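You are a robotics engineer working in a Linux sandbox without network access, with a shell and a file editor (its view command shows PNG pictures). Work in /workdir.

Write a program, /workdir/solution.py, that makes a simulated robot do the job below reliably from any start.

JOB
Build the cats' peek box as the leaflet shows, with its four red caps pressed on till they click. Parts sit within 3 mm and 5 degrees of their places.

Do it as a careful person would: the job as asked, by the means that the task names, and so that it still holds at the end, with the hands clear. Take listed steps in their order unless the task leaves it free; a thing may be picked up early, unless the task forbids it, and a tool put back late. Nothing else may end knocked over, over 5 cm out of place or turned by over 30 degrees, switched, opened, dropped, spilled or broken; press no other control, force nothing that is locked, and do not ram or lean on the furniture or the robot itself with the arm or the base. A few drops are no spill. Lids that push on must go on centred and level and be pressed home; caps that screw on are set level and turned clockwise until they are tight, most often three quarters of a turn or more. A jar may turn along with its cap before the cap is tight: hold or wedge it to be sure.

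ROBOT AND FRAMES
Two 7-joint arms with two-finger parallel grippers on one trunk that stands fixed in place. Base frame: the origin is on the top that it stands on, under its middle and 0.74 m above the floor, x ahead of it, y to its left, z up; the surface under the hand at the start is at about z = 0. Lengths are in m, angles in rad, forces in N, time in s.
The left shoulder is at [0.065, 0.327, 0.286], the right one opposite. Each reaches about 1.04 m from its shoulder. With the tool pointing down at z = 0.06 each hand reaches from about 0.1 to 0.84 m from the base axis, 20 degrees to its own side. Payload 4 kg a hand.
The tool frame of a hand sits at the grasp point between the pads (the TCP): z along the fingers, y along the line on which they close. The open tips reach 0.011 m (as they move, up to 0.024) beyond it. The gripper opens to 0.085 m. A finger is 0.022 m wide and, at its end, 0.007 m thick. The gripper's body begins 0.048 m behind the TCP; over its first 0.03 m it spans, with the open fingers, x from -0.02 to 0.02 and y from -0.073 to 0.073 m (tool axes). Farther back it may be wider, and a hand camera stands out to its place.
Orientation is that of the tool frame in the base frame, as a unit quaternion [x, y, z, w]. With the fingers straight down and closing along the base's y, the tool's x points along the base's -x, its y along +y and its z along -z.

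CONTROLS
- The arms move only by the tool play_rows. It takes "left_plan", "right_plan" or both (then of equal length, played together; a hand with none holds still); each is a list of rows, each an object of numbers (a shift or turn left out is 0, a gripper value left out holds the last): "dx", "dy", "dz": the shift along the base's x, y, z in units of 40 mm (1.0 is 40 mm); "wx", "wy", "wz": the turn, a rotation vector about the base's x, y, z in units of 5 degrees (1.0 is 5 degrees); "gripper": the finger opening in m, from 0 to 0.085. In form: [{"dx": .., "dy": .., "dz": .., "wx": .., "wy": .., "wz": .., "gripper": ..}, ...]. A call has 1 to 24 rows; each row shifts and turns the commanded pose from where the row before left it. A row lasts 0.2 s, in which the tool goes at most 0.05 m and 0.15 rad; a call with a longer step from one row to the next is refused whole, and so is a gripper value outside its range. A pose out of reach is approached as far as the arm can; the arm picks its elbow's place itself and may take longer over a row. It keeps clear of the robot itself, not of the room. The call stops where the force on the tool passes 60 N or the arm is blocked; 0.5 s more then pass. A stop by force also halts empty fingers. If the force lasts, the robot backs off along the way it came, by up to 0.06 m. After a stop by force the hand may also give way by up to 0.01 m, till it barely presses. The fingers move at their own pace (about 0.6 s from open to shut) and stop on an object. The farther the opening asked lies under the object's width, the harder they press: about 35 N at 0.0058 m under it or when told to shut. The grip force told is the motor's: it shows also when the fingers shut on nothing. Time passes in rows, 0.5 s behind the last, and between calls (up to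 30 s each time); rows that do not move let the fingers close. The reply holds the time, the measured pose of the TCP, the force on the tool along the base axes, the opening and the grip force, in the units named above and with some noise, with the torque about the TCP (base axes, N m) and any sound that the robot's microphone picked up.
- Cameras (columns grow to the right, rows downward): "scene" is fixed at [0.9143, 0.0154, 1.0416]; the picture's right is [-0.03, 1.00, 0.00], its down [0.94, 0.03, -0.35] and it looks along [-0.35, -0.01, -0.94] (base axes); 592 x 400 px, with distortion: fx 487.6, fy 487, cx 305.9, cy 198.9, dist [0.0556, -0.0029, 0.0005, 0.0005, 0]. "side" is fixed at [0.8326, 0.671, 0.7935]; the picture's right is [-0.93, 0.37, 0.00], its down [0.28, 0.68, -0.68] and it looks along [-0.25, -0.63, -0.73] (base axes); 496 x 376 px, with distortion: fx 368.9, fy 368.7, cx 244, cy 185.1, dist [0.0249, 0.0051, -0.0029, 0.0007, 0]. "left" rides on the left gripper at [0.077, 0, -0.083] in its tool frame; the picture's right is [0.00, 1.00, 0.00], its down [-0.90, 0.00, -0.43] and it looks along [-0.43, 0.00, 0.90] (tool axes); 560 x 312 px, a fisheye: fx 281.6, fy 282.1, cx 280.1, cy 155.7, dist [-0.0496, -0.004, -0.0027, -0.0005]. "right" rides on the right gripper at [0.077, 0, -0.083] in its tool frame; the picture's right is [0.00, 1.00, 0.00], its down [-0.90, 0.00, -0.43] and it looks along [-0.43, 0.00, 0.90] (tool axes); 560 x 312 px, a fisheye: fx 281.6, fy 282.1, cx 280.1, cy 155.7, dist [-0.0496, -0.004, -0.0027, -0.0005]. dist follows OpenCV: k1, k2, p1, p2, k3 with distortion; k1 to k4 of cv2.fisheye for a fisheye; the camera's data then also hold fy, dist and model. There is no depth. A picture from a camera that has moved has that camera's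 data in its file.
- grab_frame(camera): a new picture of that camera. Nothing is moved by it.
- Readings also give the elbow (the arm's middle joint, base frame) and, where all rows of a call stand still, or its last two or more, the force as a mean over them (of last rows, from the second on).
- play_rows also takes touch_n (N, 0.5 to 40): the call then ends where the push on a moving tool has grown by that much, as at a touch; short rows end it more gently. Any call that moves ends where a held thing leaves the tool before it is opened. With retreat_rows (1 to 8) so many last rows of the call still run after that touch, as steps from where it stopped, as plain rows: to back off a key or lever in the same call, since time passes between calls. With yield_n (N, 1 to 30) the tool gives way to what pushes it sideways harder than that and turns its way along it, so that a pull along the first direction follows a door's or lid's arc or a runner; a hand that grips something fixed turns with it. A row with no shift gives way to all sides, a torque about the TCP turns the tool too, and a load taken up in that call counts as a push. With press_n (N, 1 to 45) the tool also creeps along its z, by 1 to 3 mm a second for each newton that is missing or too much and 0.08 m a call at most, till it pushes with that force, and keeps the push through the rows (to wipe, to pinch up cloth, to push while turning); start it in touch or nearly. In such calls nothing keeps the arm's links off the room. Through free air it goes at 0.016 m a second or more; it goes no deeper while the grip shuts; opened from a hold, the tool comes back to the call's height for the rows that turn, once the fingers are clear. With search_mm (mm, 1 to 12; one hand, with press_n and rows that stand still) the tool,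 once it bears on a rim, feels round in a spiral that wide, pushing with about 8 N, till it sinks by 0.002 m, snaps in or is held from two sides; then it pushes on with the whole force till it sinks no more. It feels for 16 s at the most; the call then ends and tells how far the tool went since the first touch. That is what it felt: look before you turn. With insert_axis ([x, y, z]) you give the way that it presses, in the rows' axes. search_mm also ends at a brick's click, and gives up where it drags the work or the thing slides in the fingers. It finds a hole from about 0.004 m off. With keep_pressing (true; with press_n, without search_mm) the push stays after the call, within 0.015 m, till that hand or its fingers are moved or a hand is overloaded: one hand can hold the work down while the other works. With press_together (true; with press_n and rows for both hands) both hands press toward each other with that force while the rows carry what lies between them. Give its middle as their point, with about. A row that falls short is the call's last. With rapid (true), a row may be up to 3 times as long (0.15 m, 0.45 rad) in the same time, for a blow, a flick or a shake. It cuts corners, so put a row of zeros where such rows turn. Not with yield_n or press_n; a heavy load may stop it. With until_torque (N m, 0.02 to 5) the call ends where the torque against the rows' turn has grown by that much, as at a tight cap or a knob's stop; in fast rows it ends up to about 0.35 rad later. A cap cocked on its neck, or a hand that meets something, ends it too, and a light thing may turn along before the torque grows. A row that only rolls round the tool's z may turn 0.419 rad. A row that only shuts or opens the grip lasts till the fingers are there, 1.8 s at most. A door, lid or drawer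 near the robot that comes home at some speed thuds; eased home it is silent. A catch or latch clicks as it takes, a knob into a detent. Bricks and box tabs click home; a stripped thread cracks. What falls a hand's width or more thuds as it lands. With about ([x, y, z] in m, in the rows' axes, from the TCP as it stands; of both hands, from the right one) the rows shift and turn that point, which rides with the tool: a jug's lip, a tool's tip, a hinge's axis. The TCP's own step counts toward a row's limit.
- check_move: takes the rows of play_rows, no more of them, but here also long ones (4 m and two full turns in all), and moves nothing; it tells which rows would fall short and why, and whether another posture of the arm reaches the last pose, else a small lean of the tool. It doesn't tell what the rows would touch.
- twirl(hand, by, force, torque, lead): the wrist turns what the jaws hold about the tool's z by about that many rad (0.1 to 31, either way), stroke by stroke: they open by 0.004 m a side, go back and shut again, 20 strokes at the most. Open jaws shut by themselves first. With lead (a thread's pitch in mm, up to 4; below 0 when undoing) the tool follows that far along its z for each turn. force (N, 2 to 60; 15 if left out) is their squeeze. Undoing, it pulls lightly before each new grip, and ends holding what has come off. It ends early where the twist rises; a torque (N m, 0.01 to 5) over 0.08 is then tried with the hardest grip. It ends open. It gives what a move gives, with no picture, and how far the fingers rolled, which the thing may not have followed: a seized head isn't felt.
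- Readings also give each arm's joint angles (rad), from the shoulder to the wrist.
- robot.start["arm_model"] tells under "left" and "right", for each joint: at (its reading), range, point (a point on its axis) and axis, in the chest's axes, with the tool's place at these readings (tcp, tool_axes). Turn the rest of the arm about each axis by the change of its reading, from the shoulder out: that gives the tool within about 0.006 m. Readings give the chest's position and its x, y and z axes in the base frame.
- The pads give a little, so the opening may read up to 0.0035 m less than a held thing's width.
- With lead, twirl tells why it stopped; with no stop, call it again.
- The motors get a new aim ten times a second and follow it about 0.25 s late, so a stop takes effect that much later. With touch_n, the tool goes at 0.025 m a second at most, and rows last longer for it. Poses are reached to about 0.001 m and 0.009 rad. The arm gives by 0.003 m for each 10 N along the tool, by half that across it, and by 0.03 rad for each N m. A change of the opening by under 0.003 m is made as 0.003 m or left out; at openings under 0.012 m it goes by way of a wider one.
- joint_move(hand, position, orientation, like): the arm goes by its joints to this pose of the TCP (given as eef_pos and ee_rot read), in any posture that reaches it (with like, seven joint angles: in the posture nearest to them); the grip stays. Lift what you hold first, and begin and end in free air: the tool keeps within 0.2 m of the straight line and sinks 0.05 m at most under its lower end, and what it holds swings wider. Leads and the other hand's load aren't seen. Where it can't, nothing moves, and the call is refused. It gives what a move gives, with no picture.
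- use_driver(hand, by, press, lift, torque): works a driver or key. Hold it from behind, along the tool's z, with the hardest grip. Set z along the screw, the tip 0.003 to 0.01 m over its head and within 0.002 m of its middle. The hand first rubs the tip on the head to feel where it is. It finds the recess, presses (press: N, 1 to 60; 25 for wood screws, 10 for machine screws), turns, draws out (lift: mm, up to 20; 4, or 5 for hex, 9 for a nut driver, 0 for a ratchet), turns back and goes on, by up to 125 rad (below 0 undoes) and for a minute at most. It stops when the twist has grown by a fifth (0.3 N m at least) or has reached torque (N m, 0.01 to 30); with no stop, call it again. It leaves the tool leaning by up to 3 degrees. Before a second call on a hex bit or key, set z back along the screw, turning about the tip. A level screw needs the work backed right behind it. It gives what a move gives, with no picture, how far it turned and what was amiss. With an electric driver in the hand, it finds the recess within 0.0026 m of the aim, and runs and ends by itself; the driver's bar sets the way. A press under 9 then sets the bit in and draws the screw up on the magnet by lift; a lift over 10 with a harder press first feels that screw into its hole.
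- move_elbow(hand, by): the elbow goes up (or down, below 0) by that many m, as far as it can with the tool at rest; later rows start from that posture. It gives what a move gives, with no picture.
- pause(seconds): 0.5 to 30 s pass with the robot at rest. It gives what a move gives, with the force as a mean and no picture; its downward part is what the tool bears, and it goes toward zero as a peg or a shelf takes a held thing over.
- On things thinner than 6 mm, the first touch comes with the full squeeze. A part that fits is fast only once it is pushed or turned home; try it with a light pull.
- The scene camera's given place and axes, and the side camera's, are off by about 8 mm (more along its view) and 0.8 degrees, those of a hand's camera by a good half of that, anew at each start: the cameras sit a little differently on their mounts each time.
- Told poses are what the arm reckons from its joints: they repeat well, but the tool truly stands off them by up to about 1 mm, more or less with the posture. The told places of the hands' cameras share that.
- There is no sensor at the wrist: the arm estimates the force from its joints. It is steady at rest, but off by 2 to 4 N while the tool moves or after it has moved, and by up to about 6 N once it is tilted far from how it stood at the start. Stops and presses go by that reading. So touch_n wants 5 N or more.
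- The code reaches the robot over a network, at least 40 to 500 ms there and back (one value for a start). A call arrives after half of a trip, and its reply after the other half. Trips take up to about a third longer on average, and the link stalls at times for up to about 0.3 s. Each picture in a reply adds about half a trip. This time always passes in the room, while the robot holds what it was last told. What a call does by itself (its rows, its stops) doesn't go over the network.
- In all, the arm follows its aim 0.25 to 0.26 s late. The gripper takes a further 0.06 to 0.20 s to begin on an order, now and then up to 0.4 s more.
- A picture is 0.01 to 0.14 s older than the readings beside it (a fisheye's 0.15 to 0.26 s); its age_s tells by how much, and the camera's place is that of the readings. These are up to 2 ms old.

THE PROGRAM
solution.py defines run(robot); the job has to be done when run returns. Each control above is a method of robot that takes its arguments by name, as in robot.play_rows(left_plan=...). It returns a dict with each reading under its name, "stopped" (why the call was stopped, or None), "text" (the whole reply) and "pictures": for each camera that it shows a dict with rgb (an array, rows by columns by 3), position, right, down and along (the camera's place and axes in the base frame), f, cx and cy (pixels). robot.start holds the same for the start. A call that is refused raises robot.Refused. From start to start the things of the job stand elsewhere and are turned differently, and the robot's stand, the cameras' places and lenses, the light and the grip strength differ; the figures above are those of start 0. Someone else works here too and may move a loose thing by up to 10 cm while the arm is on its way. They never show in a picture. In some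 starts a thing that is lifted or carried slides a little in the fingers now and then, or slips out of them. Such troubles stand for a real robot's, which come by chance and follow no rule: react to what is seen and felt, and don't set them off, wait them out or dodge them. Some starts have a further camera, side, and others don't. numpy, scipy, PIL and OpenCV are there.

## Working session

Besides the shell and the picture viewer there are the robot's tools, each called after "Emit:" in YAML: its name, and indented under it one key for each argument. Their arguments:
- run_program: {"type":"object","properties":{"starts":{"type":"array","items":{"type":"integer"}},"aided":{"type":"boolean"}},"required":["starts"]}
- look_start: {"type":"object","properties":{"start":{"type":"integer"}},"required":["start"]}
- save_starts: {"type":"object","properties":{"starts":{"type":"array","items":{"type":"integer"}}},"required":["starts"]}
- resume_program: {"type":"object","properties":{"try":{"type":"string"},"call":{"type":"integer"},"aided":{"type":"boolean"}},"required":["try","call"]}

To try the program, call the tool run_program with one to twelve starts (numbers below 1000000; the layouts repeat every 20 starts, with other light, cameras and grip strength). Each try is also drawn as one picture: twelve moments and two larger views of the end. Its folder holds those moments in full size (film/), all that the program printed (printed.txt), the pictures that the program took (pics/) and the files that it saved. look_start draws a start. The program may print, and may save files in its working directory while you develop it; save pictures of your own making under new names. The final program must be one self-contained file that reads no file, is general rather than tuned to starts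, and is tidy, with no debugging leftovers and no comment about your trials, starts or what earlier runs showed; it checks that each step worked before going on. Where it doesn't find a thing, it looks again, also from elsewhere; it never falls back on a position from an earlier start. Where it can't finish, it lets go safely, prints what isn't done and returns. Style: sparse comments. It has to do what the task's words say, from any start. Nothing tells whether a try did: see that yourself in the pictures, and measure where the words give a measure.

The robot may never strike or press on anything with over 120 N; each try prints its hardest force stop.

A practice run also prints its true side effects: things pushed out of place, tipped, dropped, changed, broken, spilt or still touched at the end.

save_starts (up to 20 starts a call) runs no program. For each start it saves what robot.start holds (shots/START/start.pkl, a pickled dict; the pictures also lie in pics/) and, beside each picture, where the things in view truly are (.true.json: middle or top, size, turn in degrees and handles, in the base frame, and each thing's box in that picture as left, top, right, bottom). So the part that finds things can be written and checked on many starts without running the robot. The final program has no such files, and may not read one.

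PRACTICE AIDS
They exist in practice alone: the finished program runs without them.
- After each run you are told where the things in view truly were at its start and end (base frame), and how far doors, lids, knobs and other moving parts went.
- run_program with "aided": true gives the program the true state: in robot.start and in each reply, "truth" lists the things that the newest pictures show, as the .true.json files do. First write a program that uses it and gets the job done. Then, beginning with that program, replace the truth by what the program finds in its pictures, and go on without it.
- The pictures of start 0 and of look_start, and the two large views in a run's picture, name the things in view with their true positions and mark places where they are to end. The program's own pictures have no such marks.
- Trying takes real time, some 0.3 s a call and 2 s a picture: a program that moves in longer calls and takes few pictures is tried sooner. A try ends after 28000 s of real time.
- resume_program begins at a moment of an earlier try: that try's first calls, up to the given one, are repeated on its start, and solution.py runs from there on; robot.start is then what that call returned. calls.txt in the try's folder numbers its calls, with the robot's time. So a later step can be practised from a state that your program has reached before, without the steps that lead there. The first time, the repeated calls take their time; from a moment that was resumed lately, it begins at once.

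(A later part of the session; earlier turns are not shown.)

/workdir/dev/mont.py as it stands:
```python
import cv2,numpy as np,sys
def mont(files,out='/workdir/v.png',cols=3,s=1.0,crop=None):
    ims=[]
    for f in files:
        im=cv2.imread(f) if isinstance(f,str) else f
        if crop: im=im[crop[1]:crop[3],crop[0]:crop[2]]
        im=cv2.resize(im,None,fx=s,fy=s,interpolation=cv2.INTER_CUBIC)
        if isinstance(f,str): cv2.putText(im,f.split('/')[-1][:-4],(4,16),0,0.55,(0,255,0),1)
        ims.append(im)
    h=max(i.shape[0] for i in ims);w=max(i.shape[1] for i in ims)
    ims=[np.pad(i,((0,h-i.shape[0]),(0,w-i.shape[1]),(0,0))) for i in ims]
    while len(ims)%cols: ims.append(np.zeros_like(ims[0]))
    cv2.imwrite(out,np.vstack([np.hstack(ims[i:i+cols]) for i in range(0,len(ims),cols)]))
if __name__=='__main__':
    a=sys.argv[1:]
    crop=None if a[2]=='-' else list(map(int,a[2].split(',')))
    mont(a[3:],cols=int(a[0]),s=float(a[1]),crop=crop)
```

```bash
cd /workdir && cat src/c_vision.py
```

```text
# ---------------------------------------------------------------- model fitting

# Each colour is a line and a width in the plane of log(red / green) and log(green / blue).
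COLOURS = {'blue': (-0.16, -0.17, -0.03, -0.01, 0.07), 'green': (-0.8, 0.1, -0.25, 0.14, 0.16),
           'red': (0.62, 0.08, 1.15, 0.2, 0.17), 'orange': (0.53, 0.38, 0.76, 1.1, 0.1),
           'yellow': (0.08, 0.62, 0.27, 1.5, 0.12), 'brown': (0.14, 0.2, 0.45, 0.7, 0.16),
           'pale': (0.05, 0.25, 0.24, 0.48, 0.09), 'white': (0.04, 0.05, 0.19, 0.26, 0.08)}
LATTICE = np.array(list(itertools.product((-1, 0, 1), repeat=3)))


class Thing:
    """A shape at a pose, given in the base frame or in its parent's (another thing, or a hand's name)."""

    def __init__(self, name, shape, local, parent=None):
        self.name, self.shape, self.local, self.parent = name, shape, local, parent

    def frame(self, tools=None):
        if self.parent is None:
            return np.eye(4)
        return tools[self.parent] if isinstance(self.parent, str) else self.parent.at(tools)

    def at(self, tools=None):
        return self.frame(tools) @ self.local

    def chain(self):
        return [self] + (self.parent.chain() if isinstance(self.parent, Thing) else [])


class Mount:
    """How a camera truly sits, from where it is said to."""

    def __init__(self):
        self.local = np.eye(4)


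class View:
    def __init__(self, picture, side=None, mount=None):
        self.side, self.mount, self.tools, self.robot_boxes = side, mount or Mount(), {}, None
        self.rgb = picture['rgb'].astype(np.float32)
        self.size = np.array(self.rgb.shape[1::-1])
        axes = np.column_stack([picture[k] for k in ('right', 'down', 'along')])
        self.told = pose(picture['position'], rot(rotvec(axes)))
        self.focal = np.array([picture['f'], picture.get('fy', picture['f'])])
        self.centre = np.array([picture['cx'], picture['cy']])
        self.dist, self.fisheye = picture.get('dist', np.zeros(5)), picture.get('model') == 'fisheye'
        self.local, self.maps = np.eye(4), {}

    def eye(self, riding=False):
        """The camera's pose; the arm's own error does not count for what rides on the same hand."""
        return self.told @ self.mount.local @ (np.eye(4) if riding else self.local)

    def pixels(self, q):
        d = self.dist
        if self.fisheye:
            r = np.hypot(q[..., 0], q[..., 1]) + 1e-9
            t = np.minimum(np.arctan2(r, q[..., 2]), 1.5)
            t2 = t * t
            xy = q[..., :2] * (t * (1 + t2 * (d[0] + t2 * (d[1] + t2 * (d[2] + t2 * d[3])))) / r)[..., None]
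        else:
            xy = np.clip(q[..., :2] / np.maximum(q[..., 2:], 0.01), -1.5, 1.5)
            r2 = (xy * xy).sum(-1, keepdims=True)
            tangent = np.array([d[3], d[2]])
            xy = xy * (1 + r2 * (d[0] + r2 * (d[1] + r2 * d[4])) + 2 * (xy @ tangent)[..., None]) + r2 * tangent
        return xy * self.focal + self.centre

    def project(self, points):
        eye = self.eye()
        return self.pixels((points - eye[:3, 3]) @ eye[:3, :3])

    def shows(self, uv, margin=4):
        framed = ((uv > margin) & (uv < self.size - 1 - margin)).all(-1)
        return framed & (np.linalg.norm(uv - self.centre, axis=-1) < 276 - margin) if self.fisheye else framed

    def sample(self, image, uv):
        flat_uv = uv.reshape(-1, 2).astype(np.float32)
        padded = np.pad(flat_uv, ((0, -len(flat_uv) % 512), (0, 0))).reshape(-1, 512, 2)
        out = cv2.remap(image, padded, None, cv2.INTER_LINEAR, borderMode=cv2.BORDER_REPLICATE)
        return out.reshape(-1, *image.shape[2:])[:len(flat_uv)].reshape(*uv.shape[:-1], *image.shape[2:])

    def tint(self, colour):
        """How well each pixel's hue and saturation suit a colour."""
        logs = np.log(cv2.GaussianBlur(self.rgb, (0, 0), 0.8) + 12)
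        a0, b0, a1, b1, width = COLOURS[colour]
        a, b = logs[..., 0] - logs[..., 1] - a0, logs[..., 1] - logs[..., 2] - b0
        t = np.clip((a * (a1 - a0) + b * (b1 - b0)) / ((a1 - a0) ** 2 + (b1 - b0) ** 2), 0, 1)
        suits = 1 / (1 + (((a - t * (a1 - a0)) ** 2 + (b - t * (b1 - b0)) ** 2) / width ** 2) ** 2)
        if colour == 'brown':
            # Posts have much the hue of the table: only their many edges set them apart.
            slope = np.hypot(cv2.Scharr(logs[..., 1], -1, 1, 0), cv2.Scharr(logs[..., 1], -1, 0, 1)) / 16
            suits *= np.minimum(cv2.GaussianBlur(np.minimum(slope, 0.25), (0, 0), 5) / 0.09, 1)
        return suits

    def open_sight(self):
        """The pixels that the robot's own hands do not cover."""
        if 'open' not in self.maps:
            mask = self.shows(np.dstack(np.meshgrid(*map(np.arange, self.size))), 2).astype(np.uint8)
            for points in apply(self.robot_boxes.poses, LATTICE * self.robot_boxes.half[:, None]):
                points = points[(points - self.told[:3, 3]) @ self.told[:3, 2] > 0.01]
                if len(points) > 3:
                    cv2.fillConvexPoly(mask, cv2.convexHull(self.project(points).astype(np.int32)), 0)
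            self.maps['open'] = mask > 0
        return self.maps['open']

    def cells(self, uv):
        u, v = (np.clip(uv[..., i] + 0.5, 0, self.size[i] - 1).astype(np.intp) for i in (0, 1))
        return v, u

    def edge_map(self, blur):
        """For eight directions, how much more edge runs that way at a pixel than around it."""
        if blur not in self.maps:
            smooth = cv2.GaussianBlur(self.rgb, (0, 0), 0.7)
            gx, gy = (cv2.Scharr(smooth, -1, *d) / (16 * (smooth.mean(2, keepdims=True) + 40))
                      for d in ((1, 0), (0, 1)))
            c, s = (cv2.GaussianBlur(t.sum(2), (0, 0), 0.7) for t in (gy * gy - gx * gx, -2 * gx * gy))
            power = np.hypot(c, s) + 1e-9
            layers = []
            for angle in np.arange(8) * math.pi / 4:
                edge = power / (power + 0.008) * np.maximum((c * math.cos(angle) + s * math.sin(angle)) / power, 0) ** 2
                layers.append(cv2.GaussianBlur(edge, (0, 0), blur) - 0.7 * cv2.blur(edge, (31, 31)))
            self.maps[blur] = (np.dstack(layers) * 120).astype(np.int8)
        return self.maps[blur]

    def steps_across(self, uv, normal, reach):
        """Offsets and strengths of the colour steps on each short line across an expected edge."""
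        at = np.arange(-reach - 1.5, reach + 1.6, 0.5)
        along = normal[:, ::-1] * (1, -1)
        grid = (uv[:, None, None] + at[:, None, None] * normal[:, None, None]
                + np.array([-1.5, -0.5, 0.5, 1.5])[:, None] * along[:, None, None])
        profile = ndimage.gaussian_filter1d(self.sample(self.rgb, grid).mean(2), 1.0, axis=1, mode='nearest')
        slope = np.linalg.norm(profile[:, 3:-1] - profile[:, 1:-3], axis=-1)
        before, here, after = slope[:, :-2], slope[:, 1:-1], slope[:, 2:]
        peak = (here > before) & (here >= after)
        where = at[3:-3] + 0.25 * (before - after) / np.minimum(before - 2 * here + after, -1e-6)
        contrast = here / (profile[:, 3:-3].mean(-1) + 40)
        return np.where(peak, where, 0), np.where(peak, contrast, 0)


class Sighting:
    """The edge points of one thing that one view can see."""

    def __init__(self, view, thing, others):
        self.view, self.thing = view, thing
        self.riding = thing.chain()[-1].parent == view.side
        eye, T = view.eye(self.riding), thing.at(view.tools)
        points, along = thing.shape.edges(apply(inv(T), eye[None, :3, 3])[0])
        self.points, self.along = points, along
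        uv, _, _, length = self.image()
        keep = view.shows(uv) & (length > 0.2)
        if keep.any():
            world = apply(T, points[keep])
            keep[keep] = ~(others.hides(eye[:3, 3], world, 0.6 * MM) | view.robot_boxes.hides(eye[:3, 3], world, 0))
        self.points, self.along = points[keep], along[keep]
        self.share = np.minimum(1, length[keep] * thing.shape.step / MM / 4)

    def image(self):
        T = inv(self.view.eye(self.riding)) @ self.thing.at(self.view.tools)
        q = apply(T, self.points)
        uv = self.view.pixels(q)
        ahead = self.view.pixels(q + self.along @ T[:3, :3].T * 0.01 * MM) - uv
        return uv, unit(ahead)[:, ::-1] * (1, -1), q, np.linalg.norm(ahead, axis=1) * 100

    def match(self, spread):
        """Offset of the likeliest picture edge from each model point, and the trust in it."""
        uv, normal, q, _ = self.image()
        where, contrast = self.view.steps_across(uv, normal, math.ceil(2.5 * spread))
        odds = np.minimum(contrast / 0.04, 5) ** 2 * np.exp(-0.5 * (where / spread) ** 2)
        best = odds.argmax(1)[:, None]
        trust = np.take_along_axis(odds, best, 1)[:, 0] / (odds.sum(1) + 1)
        return np.take_along_axis(where, best, 1)[:, 0], trust, uv, normal, q

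    def support(self):
        gap, trust = self.match(1.0)[:2]
        return (trust * np.exp(-0.5 * (gap / 0.9) ** 2)) @ self.share, self.share.sum()

    def equations(self, spread):
        gap, trust, uv, normal, q = self.match(spread)
        view, eye = self.view, self.view.eye(self.riding)
        slope = np.einsum('nkj,nj->nk', view.pixels(q[:, None] + np.eye(3) * 1e-5) - uv[:, None], normal) * 1e5
        by_eye = -np.c_[slope, np.cross(q, slope)]
        blocks = {view.mount: by_eye} if self.riding else {view.mount: by_eye, view: by_eye}
        for link in self.thing.chain():
            to_parent = inv(link.frame(view.tools)) @ eye
            push = slope @ to_parent[:3, :3].T
            blocks[link] = np.c_[push, np.cross(apply(to_parent, q) - link.local[:3, 3], push)]
        return blocks, gap, trust * self.share / (1 + (gap / (0.6 * spread)) ** 2)


def sightings(views, things, scene):
    found = []
    for view in views:
        others = Boxes.join(t.shape.core.at(t.at(view.tools)) for t in {*scene, *things})
        found += [Sighting(view, thing, others) for thing in things]
    return [s for s in found if len(s.points) > 3]


def sigma(x, y, z, rx, ry, rz):
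    """Spreads of a pose, from mm and degrees."""
    return np.r_[np.array([x, y, z]) * MM, np.radians([rx, ry, rz])]


def fit(views, things, free, scene=(), spreads=(3, 2.2, 1.6, 1.2, 1, 0.8, 0.8)):
    """Lays the things' edges on the pictures by moving all that free names, within the spreads it gives."""
    slots = {key: slice(6 * i, 6 * i + 6) for i, key in enumerate(free)}
    before = {key: key.local.copy() if isinstance(key, Thing) else np.eye(4) for key in free}
    prior = np.concatenate([free[key] for key in free]) ** -2.0
    for i, spread in enumerate(spreads):
        if i % 3 == 0:
            seen = sightings(views, things, scene)
        H = np.diag(prior)
        g = prior * np.concatenate([offset(before[key], key.local) for key in free])
        for s in seen:
            blocks, gap, weight = s.equations(spread)
            keys = [key for key in blocks if key in slots]
            if keys:
                index = np.concatenate([np.r_[slots[key]] for key in keys])
                J = np.hstack([blocks[key] for key in keys])
                weighted = J.T * weight * 1.5
                H[np.ix_(index, index)] += weighted @ J
                g[index] += weighted @ gap
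        move = np.linalg.solve(H, g)
        for key in free:
            key.local = nudged(key.local, move[slots[key]])
    doubt = np.sqrt(np.diag(np.linalg.inv(H)))
    return {key: doubt[slots[key]] for key in free}


def support(views, thing, scene=()):
    """The share of a thing's edges in view that the pictures bear out, and how many are in view."""
    total = sum((np.array(s.support()) for s in sightings(views, [thing], scene)), np.zeros(2))
    return total[0] / (total[1] + 5), total[1]
```

```bash
cd /workdir && cat src/d_search.py src/e_arm.py dev/e3.py dev/lib.py
```

```text
# ---------------------------------------------------------------- searching

RESTING = sigma(6, 6, 0.3, 0.2, 0.2, 8)
ANYHOW = sigma(6, 6, 6, 8, 8, 8)
QUARTERS = [R.as_matrix() for R in Rotation.create_group('O')]
RANDOM = np.random.default_rng(1)


class ColourField:
    """How well each spot in a block of space agrees with a colour in all the views that show it."""

    def __init__(self, views, colour, lo, hi, solids, cell=0.006):
        self.lo, self.cell = np.array(lo, float), cell
        axes = [np.arange(a, b, cell, dtype=np.float32) for a, b in zip(lo, hi)]
        self.spots = np.stack(np.meshgrid(*axes, indexing='ij'), -1)
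        total, count = np.zeros((2, *self.spots.shape[:-1]), np.float32)
        for view in views:
            at = view.cells(view.project(self.spots))
            total += (view.tint(colour) * view.open_sight())[at]
            count += view.open_sight()[at]
        self.value = total / (count + 0.4)
        likely = self.value > 0.3
        self.value[likely] *= solids.distance(self.spots[likely]) > 0

    def at(self, points):
        index = np.moveaxis((points - self.lo) / self.cell, -1, 0)
        return ndimage.map_coordinates(self.value, index, order=1, mode='nearest')

    def draw(self, count):
        weight = np.maximum(self.value.ravel().astype(float) - 0.35, 1e-4) ** 2
        spots = self.spots.reshape(-1, 3)[RANDOM.choice(len(weight), count, p=weight / weight.sum())]
        return spots + RANDOM.uniform(-0.5, 0.5, (count, 3)) * self.cell


class EdgeField:
    """The edges in some views that known things do not account for."""

    def __init__(self, views, scene):
        self.views, self.maps = views, {}
        known = {view: np.zeros((*view.size[::-1], 8), np.uint8) for view in views}
        for s in sightings(views, scene, scene):
            uv, normal, _, length = s.image()
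            run = normal[:, ::-1] * (-1, 1)
            for way, side in itertools.product((-0.33, 0, 0.33), (-1, 0, 1)):
                at = s.view.cells(uv + run * (length * way * s.thing.shape.step / MM)[:, None])
                known[s.view][(*at, (heading(run) + side) % 8)] = 1
        for view in views:
            taken = cv2.dilate(known[view], np.ones((5, 5))) > 0
            for blur in (2.0, 1.0):
                self.maps[view, blur] = np.where(taken, np.int8(0), view.edge_map(blur))

    def scores(self, shape, poses, blur, points):
        """Edge support of each pose; it takes support in every direction to score well."""
        which = np.random.default_rng(0).permutation(np.flatnonzero(shape.kind != HOLLOW))[:points]
        group = abs(shape.along[which]).argmax(1)
        total, count = np.zeros((2, len(poses) * 3))
        back = inv(poses)
        for view in self.views:
            eye = view.eye()
            near = np.flatnonzero(view.shows(view.project(middle(shape, poses)), -30))
            k, n = np.nonzero(shape.facing(back[near, :3, :3] @ eye[:3, 3] + back[near, :3, 3], which))
            T = (inv(eye) @ poses[near]).astype(np.float32)
            q = apply(T, shape.points[which].astype(np.float32))[k, n]
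            uv = view.pixels(q)
            run = view.pixels(q + (shape.along[which] @ np.swapaxes(T[:, :3, :3], 1, 2))[k, n] * MM) - uv
            at, slot = view.cells(uv), near[k] * 3 + group[n]
            weight = view.open_sight()[at] * np.hypot(run[:, 0], run[:, 1])
            total += np.bincount(slot, self.maps[view, blur][(*at, heading(run))] * weight, len(total))
            count += np.bincount(slot, weight, len(total))
        total, count = total.reshape(-1, 3) / 120, count.reshape(-1, 3)
        overall = total.sum(1) / (count.sum(1) + 20)
        return (overall + ((total + 8 * overall[:, None]) / (count + 8)).min(1)) * (1 + blur) / 2


def heading(run):
    return np.round(np.arctan2(run[:, 1], run[:, 0]) * 8 / math.pi).astype(int) % 8


def resting_turns(shape):
    """The ways in which a part can stand or lie by itself on a level top."""
    if shape in (FLOOR, LID, BOARD):
        return [np.eye(3)]
    lying = [turn(EX, 90), turn(EX, -90)]
    if shape is POST:
        return [np.eye(3), np.eye(3), *lying, turn(EY, 90), turn(EY, -90)]
    return [np.eye(3), turn(EX, 180), *lying]


def lowest(shape, R):
    if shape is CAP:
        r, z = shape.profile.T
        return (R[..., 2, 2, None] * z - np.hypot(R[..., 2, 0], R[..., 2, 1])[..., None] * r).min(-1)
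    return (R[..., 2, :] @ shape.hull.corners().reshape(-1, 3).T).min(-1)


def placed(shape, middles, R):
    poses = np.tile(np.eye(4), (len(R), 1, 1))
    poses[:, :3, :3], poses[:, :3, 3] = R, middles - R @ shape.middle
    return poses


def middle(shape, poses):
    return poses[..., :3, 3] + poses[..., :3, :3] @ shape.middle


def distinct(shape, poses, scores, count, room):
    """The best poses whose extents differ by more than room."""
    order = np.argsort(-scores)
    ends = (poses[:, :3, :3] * (shape.hi - shape.middle))[order]
    spread = np.einsum('nij,nkj->nik', ends, ends).reshape(-1, 9) / shape.radius
    marks, chosen = np.c_[middle(shape, poses)[order], spread * 0.6], []
    left = np.ones(len(order), bool)
    while left.any() and len(chosen) < count:
        chosen.append(left.argmax())
        left &= np.linalg.norm(marks - marks[chosen[-1]], axis=1) > room
    return order[chosen]


def search(views, shape, centre, reach, scene, seeds=(), tumbled=False, count=8):
    """Likely poses of a shape whose middle is within reach (x, y) of a centre, resting level unless tumbled."""
    span = np.r_[np.array(reach) + shape.radius, 0]
    solids, edges = Boxes.join(t.shape.core.at(t.at()) for t in scene), EdgeField(views, scene)
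    top = 0.125 if tumbled else 0.095
    field = ColourField(views, shape.colour, centre * (1, 1, 0) - span + 0.002 * EZ,
                        centre * (1, 1, 0) + span + top * EZ, solids)

    def tint(poses):
        return np.minimum(field.at(apply(poses, shape.filling)).mean(-1), 0.75)

    def score(poses, blur, points):
        parts = np.array_split(poses, len(poses) // 1500 + 1)
        return np.concatenate([edges.scores(shape, part, blur, points) for part in parts]) + 0.6 * tint(poses)

    ground, drawn = Relief(solids), []
    for _ in range(8 if tumbled else 4):
        draws = 20000
        if tumbled:
            R = Rotation.random(draws, RANDOM).as_matrix()
        else:
            rests = np.array(resting_turns(shape))
            R = rot(RANDOM.uniform(0, 2 * math.pi, (draws, 1)) * EZ) @ rests[RANDOM.integers(len(rests), size=draws)]
        seen_at = shape.filling[RANDOM.integers(len(shape.filling), size=draws)] - shape.middle
        poses = placed(shape, field.draw(draws) - np.einsum('nij,nj->ni', R, seen_at), R)
        if not tumbled:
            poses[:, 2, 3] = np.quantile(ground.at(apply(poses, shape.filling)), 0.9, axis=1) - lowest(shape, R)
        poses = poses[(poses[:, 2, 3] + lowest(shape, R) > -0.004)
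                      & (abs(middle(shape, poses) - centre)[:, :2] < reach).all(1)]
        liking = tint(poses) + RANDOM.uniform(0, 0.1, len(poses))
        drawn.append(poses[liking > max(np.sort(liking)[-4000:][0], liking.max() - 0.35)])
    poses = np.concatenate(drawn + [np.reshape(seeds, (-1, 4, 4))])
    scores = score(poses, 2.0, 50)
    for kept, size, blur in ((120, 4, 2.0), (70, 3, 2.0), (50, 2.5, 1.0), (30, 2, 1.0), (20, 1.5, 1.0), (14, 1, 1.0)):
        poses = np.repeat(poses[distinct(shape, poses, scores, kept, 0.009)], 24, 0)
        freedom = np.ones(6) if tumbled or size < 2.2 else np.array([1, 1, 0, 0, 0, 1])
        jolt = RANDOM.normal(size=(len(poses), 6)) * freedom * size * MM * RANDOM.uniform(0.3, 1.3, (len(poses), 1))
        jolt[::24] = 0
        poses = placed(shape, middle(shape, poses) + jolt[:, :3],
                       rot(jolt[:, 3:] * 1.5 / shape.radius) @ poses[:, :3, :3])
        scores = score(poses, blur, 90)
    return list(poses[distinct(shape, poses, scores, count, 0.014)])


def lookalikes(shape, T):
    """The poses in which a part fills the same space but differs in its details."""
    if shape is POST:
        about = np.array([0, 0, 0.0395])
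        turns = [turn(EX, flip) @ turn(EZ, 90 * k) for flip in (0, 180) for k in range(4)]
    else:
        about = shape.middle
        turns = [np.eye(3)] + [turn(EX, 180)] * (shape in (CAP, LONG_DIVIDER, SHORT_DIVIDER))
    return [T @ pose(about - R @ about, R) for R in turns]


def merit(views, thing, scene):
    share, seen = support(views, thing, scene)
    return (share - 0.4) * seen


def levelled(shape, T, within):
    """The pose with its slight tilt taken out, if that is under so many degrees."""
    up = max((R[2] for R in resting_turns(shape)), key=lambda up: T[2, :3] @ up)
    if shape is CAP and abs(T[2, 2]) < 0.7:
        up = unit(T[2, :3] * (1, 1, 0))
    if T[2, :3] @ up < math.cos(math.radians(within)):
        return None
    return placed(shape, middle(shape, T), (swing(T[:3, :3] @ up, EZ) @ T[:3, :3])[None])[0]


def refine(views, thing, scene):
    """Fits a loose thing, in the best of its lookalike poses and level if it is all but so; gives its support."""
    shape = thing.shape
    fit(views, [thing], {thing: ANYHOW}, scene, (2.5, 1.8, 1.3, 1))
    thing.local = max(lookalikes(shape, thing.local), key=lambda T: merit(views, Thing('', shape, T), scene))
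    fit(views, [thing], {thing: ANYHOW}, scene, (1.3, 1, 0.8))
    level = levelled(shape, thing.local, max(1.2, 0.12 / shape.radius))
    if level is not None:
        thing.local = level
        fit(views, [thing], {thing: sigma(3, 3, 3, 0.05, 0.05, 4)}, scene, (1.3, 1, 0.8))
    return support(views, thing, scene)[0]


# ---------------------------------------------------------------- arms

UPPER_ARM, FOREARM, WRIST_TO_TCP = 0.4208, 0.3143, 0.3096
WIDE_OPEN = 0.085
ROW_KEYS = ('dx', 'dy', 'dz', 'wx', 'wy', 'wz')
ROW_UNITS = np.repeat([0.04, math.radians(5)], 3)


class Setback(Exception):
    """A step did not go as planned."""


def tip_reach(width):
    return math.sqrt(0.0575 ** 2 - (width / 2 - 0.0055) ** 2) - 0.0335


def gripper(width):
    """The hand as boxes in its tool frame: the two pads first, the camera and the wrist last."""
    h, t = width / 2 / MM, tip_reach(width) / MM
    links = [(-11, 11, h, h + 7.5, t - 37.5, t), (-19.5, 19.5, h, h + 15, t - 52, t - 37.5),
             (-14, 14, h + 15, h + 31, t - 60, t - 44), (-19.5, 19.5, min(h, 12), max(h + 31, 62), -95, t - 52)]
    return Boxes.spans(*[(x0, x1, s * y0, s * y1, z0, z1) for x0, x1, y0, y1, z0, z1 in links for s in (-1, 1)],
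                       (-20, 20, -30, 30, -95, -48), (-62, 38, -43, 43, -150, -80), (30, 98, -16, 16, -125, -79),
                       (-47, 76, -50, 50, -180, -125), (-47, 47, -47, 47, -330, -180))


def glide(A, B, count, long_way=False):
    """Poses on the straight line from A to B, leaning and turning evenly."""
    (lean0, yaw0), (lean1, yaw1) = lean_and_yaw(A[:3, :3]), lean_and_yaw(B[:3, :3])
    by = wrapped(yaw1 - yaw0)
    by -= math.copysign(2 * math.pi, by) * long_way
    f = (np.arange(count)[:, None] + 1) / count
    poses = np.tile(np.eye(4), (count, 1, 1))
    poses[:, :3, 3] = A[:3, 3] + f * (B[:3, 3] - A[:3, 3])
    poses[:, :3, :3] = rot(lean0 + f * (lean1 - lean0)) @ rot((yaw0 + f * by) * EZ) @ DOWN
    return poses


def wrapped(angle):
    return (angle + math.pi) % (2 * math.pi) - math.pi


def as_rows(start, poses):
    return [dict(zip(ROW_KEYS, map(float, offset(B, A) / ROW_UNITS))) for A, B in zip([start, *poses], poses)]


class Arm:
    def __init__(self, rig, side):
        self.rig, self.side = rig, side
        start = rig.robot.start
        model = start['arm_model'][side]
        chest = pose(start['chest position'], np.transpose(start['chest axes']))
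        self.shoulder = apply(chest, np.array([[*model['point'][0][:2], model['point'][1][2]]]))[0]
        self.first_sign = np.sign(model['axis'][0][2])
        self.last_sign = np.sign(np.dot(model['axis'][6], model['tool_axes'][2]))
        self.mount, self.held = Mount(), None
        self.aim = self.at()
        self.camera = inv(self.aim) @ View(start['pictures'][side]).told

    def read(self, name):
        return self.rig.readings[f'{self.side}_{name}']

    def at(self):
        return pose(self.read('eef_pos'), Rotation.from_quat(self.read('ee_rot')).as_matrix())

    def width(self):
        return float(np.clip(self.read('grip_width'), 0, WIDE_OPEN))

    def posture(self, poses):
        """With the elbow up: the wrist's distance from the shoulder, its bend and its roll."""
        z = poses[..., :3, 2]
        line = poses[..., :3, 3] - WRIST_TO_TCP * z - self.shoulder
        far = np.linalg.norm(line, axis=-1, keepdims=True)
        along = (UPPER_ARM ** 2 - FOREARM ** 2 + far ** 2) / (2 * far)
        up = unit(EZ - line * line[..., 2:] / far ** 2)
        forearm = unit(line * (1 - along / far) - up * np.sqrt(np.maximum(UPPER_ARM ** 2 - along ** 2, 0)))
        hinge = np.cross(z, forearm)
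        roll = np.arctan2((hinge * poses[..., :3, 0]).sum(-1), (hinge * poses[..., :3, 1]).sum(-1))
        return far[..., 0], np.arccos(np.clip((forearm * z).sum(-1), -1, 1)), roll

    def strain(self, poses):
        """0 for easy poses, more near the joints' ends, infinite out of reach."""
        far, bend, roll = self.posture(poses)
        cost = (np.maximum(far - 0.68, 0) * 15 + np.maximum(bend - 1.7, 0) * 3 + np.maximum(0.45 - bend, 0) * 3
                + np.maximum(abs(roll) - 2.6, 0) * 2)
        return np.where((far < 0.724) & (far > 0.27) & (bend < 1.96) & (bend > 0.15), cost, np.inf)

    def long_way(self, A, B):
        """Whether the wrist has to turn the long way round from A, where it stands, to B."""
        roll = np.unwrap(self.posture(np.array([A, *glide(A, B, 12)]))[2])
        now = self.read('joint angles')[6] * self.last_sign
        end = now + wrapped(roll[0] - now) + roll[-1] - roll[0]
        return abs(end) > math.pi

    def play(self, poses, grip=None, rest=0, **options):
        """Plays one row to each pose and then rests; gives why the arm stopped, if it did."""
        rows = as_rows(self.aim, poses) + [{} for _ in range(rest)]
        if grip is not None:
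            rows[0]['gripper'] = float(np.clip(grip, 0, WIDE_OPEN))
        for i in range(0, len(rows), 24):
            stopped = self.rig.call('play_rows', **{f'{self.side}_plan': rows[i:i + 24]}, **options)['stopped']
            if stopped:
                self.aim = self.at()
                return stopped
        self.aim = poses[-1] if len(poses) else self.aim

    def reaches(self, poses):
        every = math.ceil(len(poses) / 24)
        rows = as_rows(self.aim, list(poses)[::-every][::-1])
        return 'fall short' not in self.rig.robot.check_move(**{f'{self.side}_plan': rows})['text']

    def repose(self, T):
        """Goes to a pose by the joints, ending in the usual elbow-up posture."""
        _, bend, roll = self.posture(T)
        line = T[:3, 3] - WRIST_TO_TCP * T[:3, 2] - self.shoulder
        like = [self.first_sign * math.atan2(line[1], line[0]), 0.6, 0, 1.5, 0, bend, self.last_sign * roll]
        self.rig.call('joint_move', hand=self.side, position=T[:3, 3].tolist(), like=list(map(float, like)),
                      orientation=Rotation.from_matrix(T[:3, :3]).as_quat().tolist())
        self.aim = self.at()


def paced(start, poses, step=0.04, spin=0.14):
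    """The same path in steps that one row each can take."""
    rows = []
    for A, B in zip([start, *poses], poses):
        d = offset(B, A)
        count = max(1, math.ceil(max(np.linalg.norm(d[:3]) / step, np.linalg.norm(d[3:]) / spin) - 1e-6))
        rows += [nudged(A, d * (k + 1) / count) for k in range(count)]
    return rows
LOG = open('log.txt', 'w')
np.set_printoptions(precision=2,suppress=True,linewidth=170)
def log(*a): print(*a, file=LOG, flush=True)
class Rig:
    def __init__(s, robot): s.robot=robot; s.readings=robot.start
    def call(s,name,**k): s.readings=getattr(s.robot,name)(**k); return s.readings
def err(a,T): d=offset(a.at(),T); return np.r_[d[:3]*1000,np.degrees(d[3:])]
def go(a,T,grip=None,step=0.04,**k):
    p=paced(a.aim,glide(a.aim,T,8,a.long_way(a.aim,T)),step) if apart(a.aim,T)[1]>5 else paced(a.aim,[T],step)
    c=a.rig.robot.check_move(**{a.side+'_plan':as_rows(a.aim,p[::-3][::-1])})['text']
    st=a.play(p,grip,1,**k); log(a.side,T[:3,3],c[:200],st,err(a,T),a.read('joint angles'),a.read('contact_force'),a.rig.readings['clock'])
def run(robot):
    rig=Rig(robot); L,R=Arm(rig,'left'),Arm(rig,'right')
    for a,sg in ((L,1),(R,-1)):
        T=tool_pose((0.48,sg*0.3,0.28),sg*90)
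        log(a.side,a.read('joint angles'))
        try: a.repose(T); log('repose',rig.readings['text'][:150].split('clock')[0],rig.readings['stopped'],err(a,T),a.read('joint angles'),rig.readings['clock'])
        except robot.Refused as e: log('refused',e); go(a,T)
    # flat-panel hand-over: part length along x, hands leaning 45 deg from each side
    c=np.array([0.5,0.05,0.2])
    A=tool_pose(c+(-0.02,0,0),0,(np.radians(-45),0,0)); B=tool_pose(c+(0.03,-0.017,0.017),180,(np.radians(45),0,0))
    log(L.posture(A),R.posture(B),gripper(.06).at(A).gap(gripper(.025).at(B)))
    go(L,A,0.06)
    for d in (0.12,0.06,0.03,0.015,0.0): go(R,shifted(B,-d*B[:3,2]),0.025,step=0.02)
    robot.grab_frame(camera='right'); robot.grab_frame(camera='left'); robot.grab_frame(camera='scene')
    go(R,B,0.005); go(L,A,0.08); go(L,shifted(A,-0.1*A[:3,2])); go(R,shifted(B,-0.1*B[:3,2]))
    # cap hand-over: facing hands
    A=tool_pose(c+(0,0.016,0),90,(np.radians(-90),0,0)); B=tool_pose(c+(0,-0.016,0),0,(np.radians(90),0,0))
    log(L.posture(A),R.posture(B),gripper(.024).at(A).gap(gripper(.045).at(B)))
    go(R,shifted(B,-0.15*B[:3,2]),0.045); go(L,A,0.024)
    for d in (0.06,0.03,0.015,0.0): go(R,shifted(B,-d*B[:3,2]),step=0.02)
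    robot.grab_frame(camera='right'); robot.grab_frame(camera='scene')
    go(R,shifted(B,-0.15*B[:3,2])); go(L,tool_pose((0.5,0.3,0.25),90)); go(R,tool_pose((0.5,-0.3,0.25),-90))
    for a in (L,R):
        T=a.aim; rig.call('move_elbow',hand=a.side,by=0.2); log('elbow',rig.readings['text'].split('clock')[0],err(a,T),a.read('joint angles'),rig.readings['clock'])
    T=tool_pose((0.5,0.1,0.15),90); go(L,T)
    for d in ((.3,0,0),(.3,0,0),(.3,0,0),(.3,0,0),(-.5,0,0),(-.5,0,0),(-.5,0,0),(0,.4,0),(0,.4,0),(0,.4,0),(0,-.6,0),(0,-.6,0),(0,0,-3),(0,0,-3),(0,0,-3),(0,0,-3)):
        L.play([shifted(L.aim,np.array(d)*MM)],rest=1); log(d,(L.aim[:3,3]-T[:3,3])*1000,err(L,T))
import pickle,glob,sys,os,time
for f in sorted(glob.glob('/workdir/src/*.py')): exec(compile(open(f).read(),f,'exec'))
sys.path.insert(0,'/workdir/dev')
from mont import mont
np.set_printoptions(precision=2,suppress=True,linewidth=170)
TOLD={'left':pose((0.07683,-0.00097,-0.0833),rot(np.radians([-20,-19.98,88.33]))),'right':pose((0.07575,-0.00035,-0.08225),rot(np.radians([-20,-19.98,88.33])))}
def fingers(w):
    h=w/2*1000; t=(-0.0335+math.sqrt(0.0575**2-(w/2-0.0055)**2))*1000
    return Boxes.spans(*[b for s in (-1,1) for b in ((-12.5,12.5,s*(h-1),s*(h+9),t-40,t+1),(-21,21,s*(h-1),s*(h+33),t-80,t-36))])
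def mkview(f,mounts):
    r=pickle.load(open(f,'rb')); side,p=list(r['pictures'].items())[0]
    v=View(p,side,mounts[side]); T=v.told@inv(TOLD[side]); v.tools={side:T}
    v.robot_boxes=fingers(r['last'][side+'_grip_width'] if 'last' in r else 0.085).at(T); v.name=os.path.basename(f)[:-4]; v.truth=r.get('truth')
    return v
def draw(v,things,scene=(),s=2,box=None):
    im=cv2.resize(v.rgb.astype(np.uint8)[:,:,::-1],None,fx=s,fy=s,interpolation=cv2.INTER_CUBIC); im=np.ascontiguousarray(im); allp=[]
    for si in sightings([v],things,scene):
        gap,trust,uv,n,q=si.match(1.0); allp.append(uv)
        for p,g,t in zip(uv,gap,trust):
            c=(0,255,0) if t>0.4 and abs(g)<0.6 else (0,255,255) if t>0.4 else (255,0,255)
            cv2.circle(im,tuple(np.round(((p+0.5)*s-0.5)*16).astype(int)),10 if s<3 else 16,c,-1,cv2.LINE_AA,4)
    if box:
        c=v.project(box[0][None])[0] if box[0] is not None else np.concatenate(allp).mean(0)
        c=((c+.5)*s).astype(int); w,h=box[1]*s//2,box[2]*s//2
        im=np.pad(im,((2000,2000),(2000,2000),(0,0)))[2000+c[1]-h:2000+c[1]+h,2000+c[0]-w:2000+c[0]+w].copy()
    cv2.putText(im,getattr(v,'name',''),(4,16),0,0.55,(0,255,0),1)
    return im
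def mmdeg(d): return np.r_[d[:3]*1000,np.degrees(d[3:])]
def ortho(v,o,u,w,hu,hv,res=0.00025,grid=0.01,gain=1):
    a=np.arange(-hu,hu,res);b=np.arange(-hv,hv,res)
    X=np.array(o)+a[None,:,None]*np.array(u)+b[:,None,None]*np.array(w)
    m=v.project(X).astype(np.float32)
    im=np.clip(cv2.remap(v.rgb[:,:,::-1].copy(),m[...,0],m[...,1],cv2.INTER_CUBIC)*gain,0,255).astype(np.uint8)
    for g in np.arange(-50,51)*grid:
        for h in np.arange(-50,51)*grid:
            cv2.circle(im,(int(round((g+hu)/res)),int(round((h+hv)/res))),2 if (abs(g)<1e-6 or abs(h)<1e-6) else 1,(255,0,255),-1)
    cv2.putText(im,getattr(v,'name',''),(4,16),0,0.55,(0,255,0),1)
    return im
SH={'peek box floor':FLOOR,'peek box lid':LID,'corner post':POST,'post cap':CAP,'long wall':LONG_WALL,'short wall':SHORT_WALL,'long divider':LONG_DIVIDER,'short divider':SHORT_DIVIDER}
def gt(s):
    D=pickle.load(open('/workdir/dev/gt.pkl','rb'))[s]; mounts={k:Mount() for k in D['mounts']}
    for k in mounts: mounts[k].local=D['mounts'][k]
    views=[]
    for n,j in D['jit'].items():
        v=mkview(f'/workdir/runs/009_start{s}/{n}.pkl',mounts); v.local=j; views.append(v)
    return views,[Thing(n,SH[n],T) for n,T,t in D['things']],Thing('board',BOARD,flat(D['fx']+.03,D['fy']-.004,0))
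STARTS=(101,103,106,109,111,113,115,116)
```

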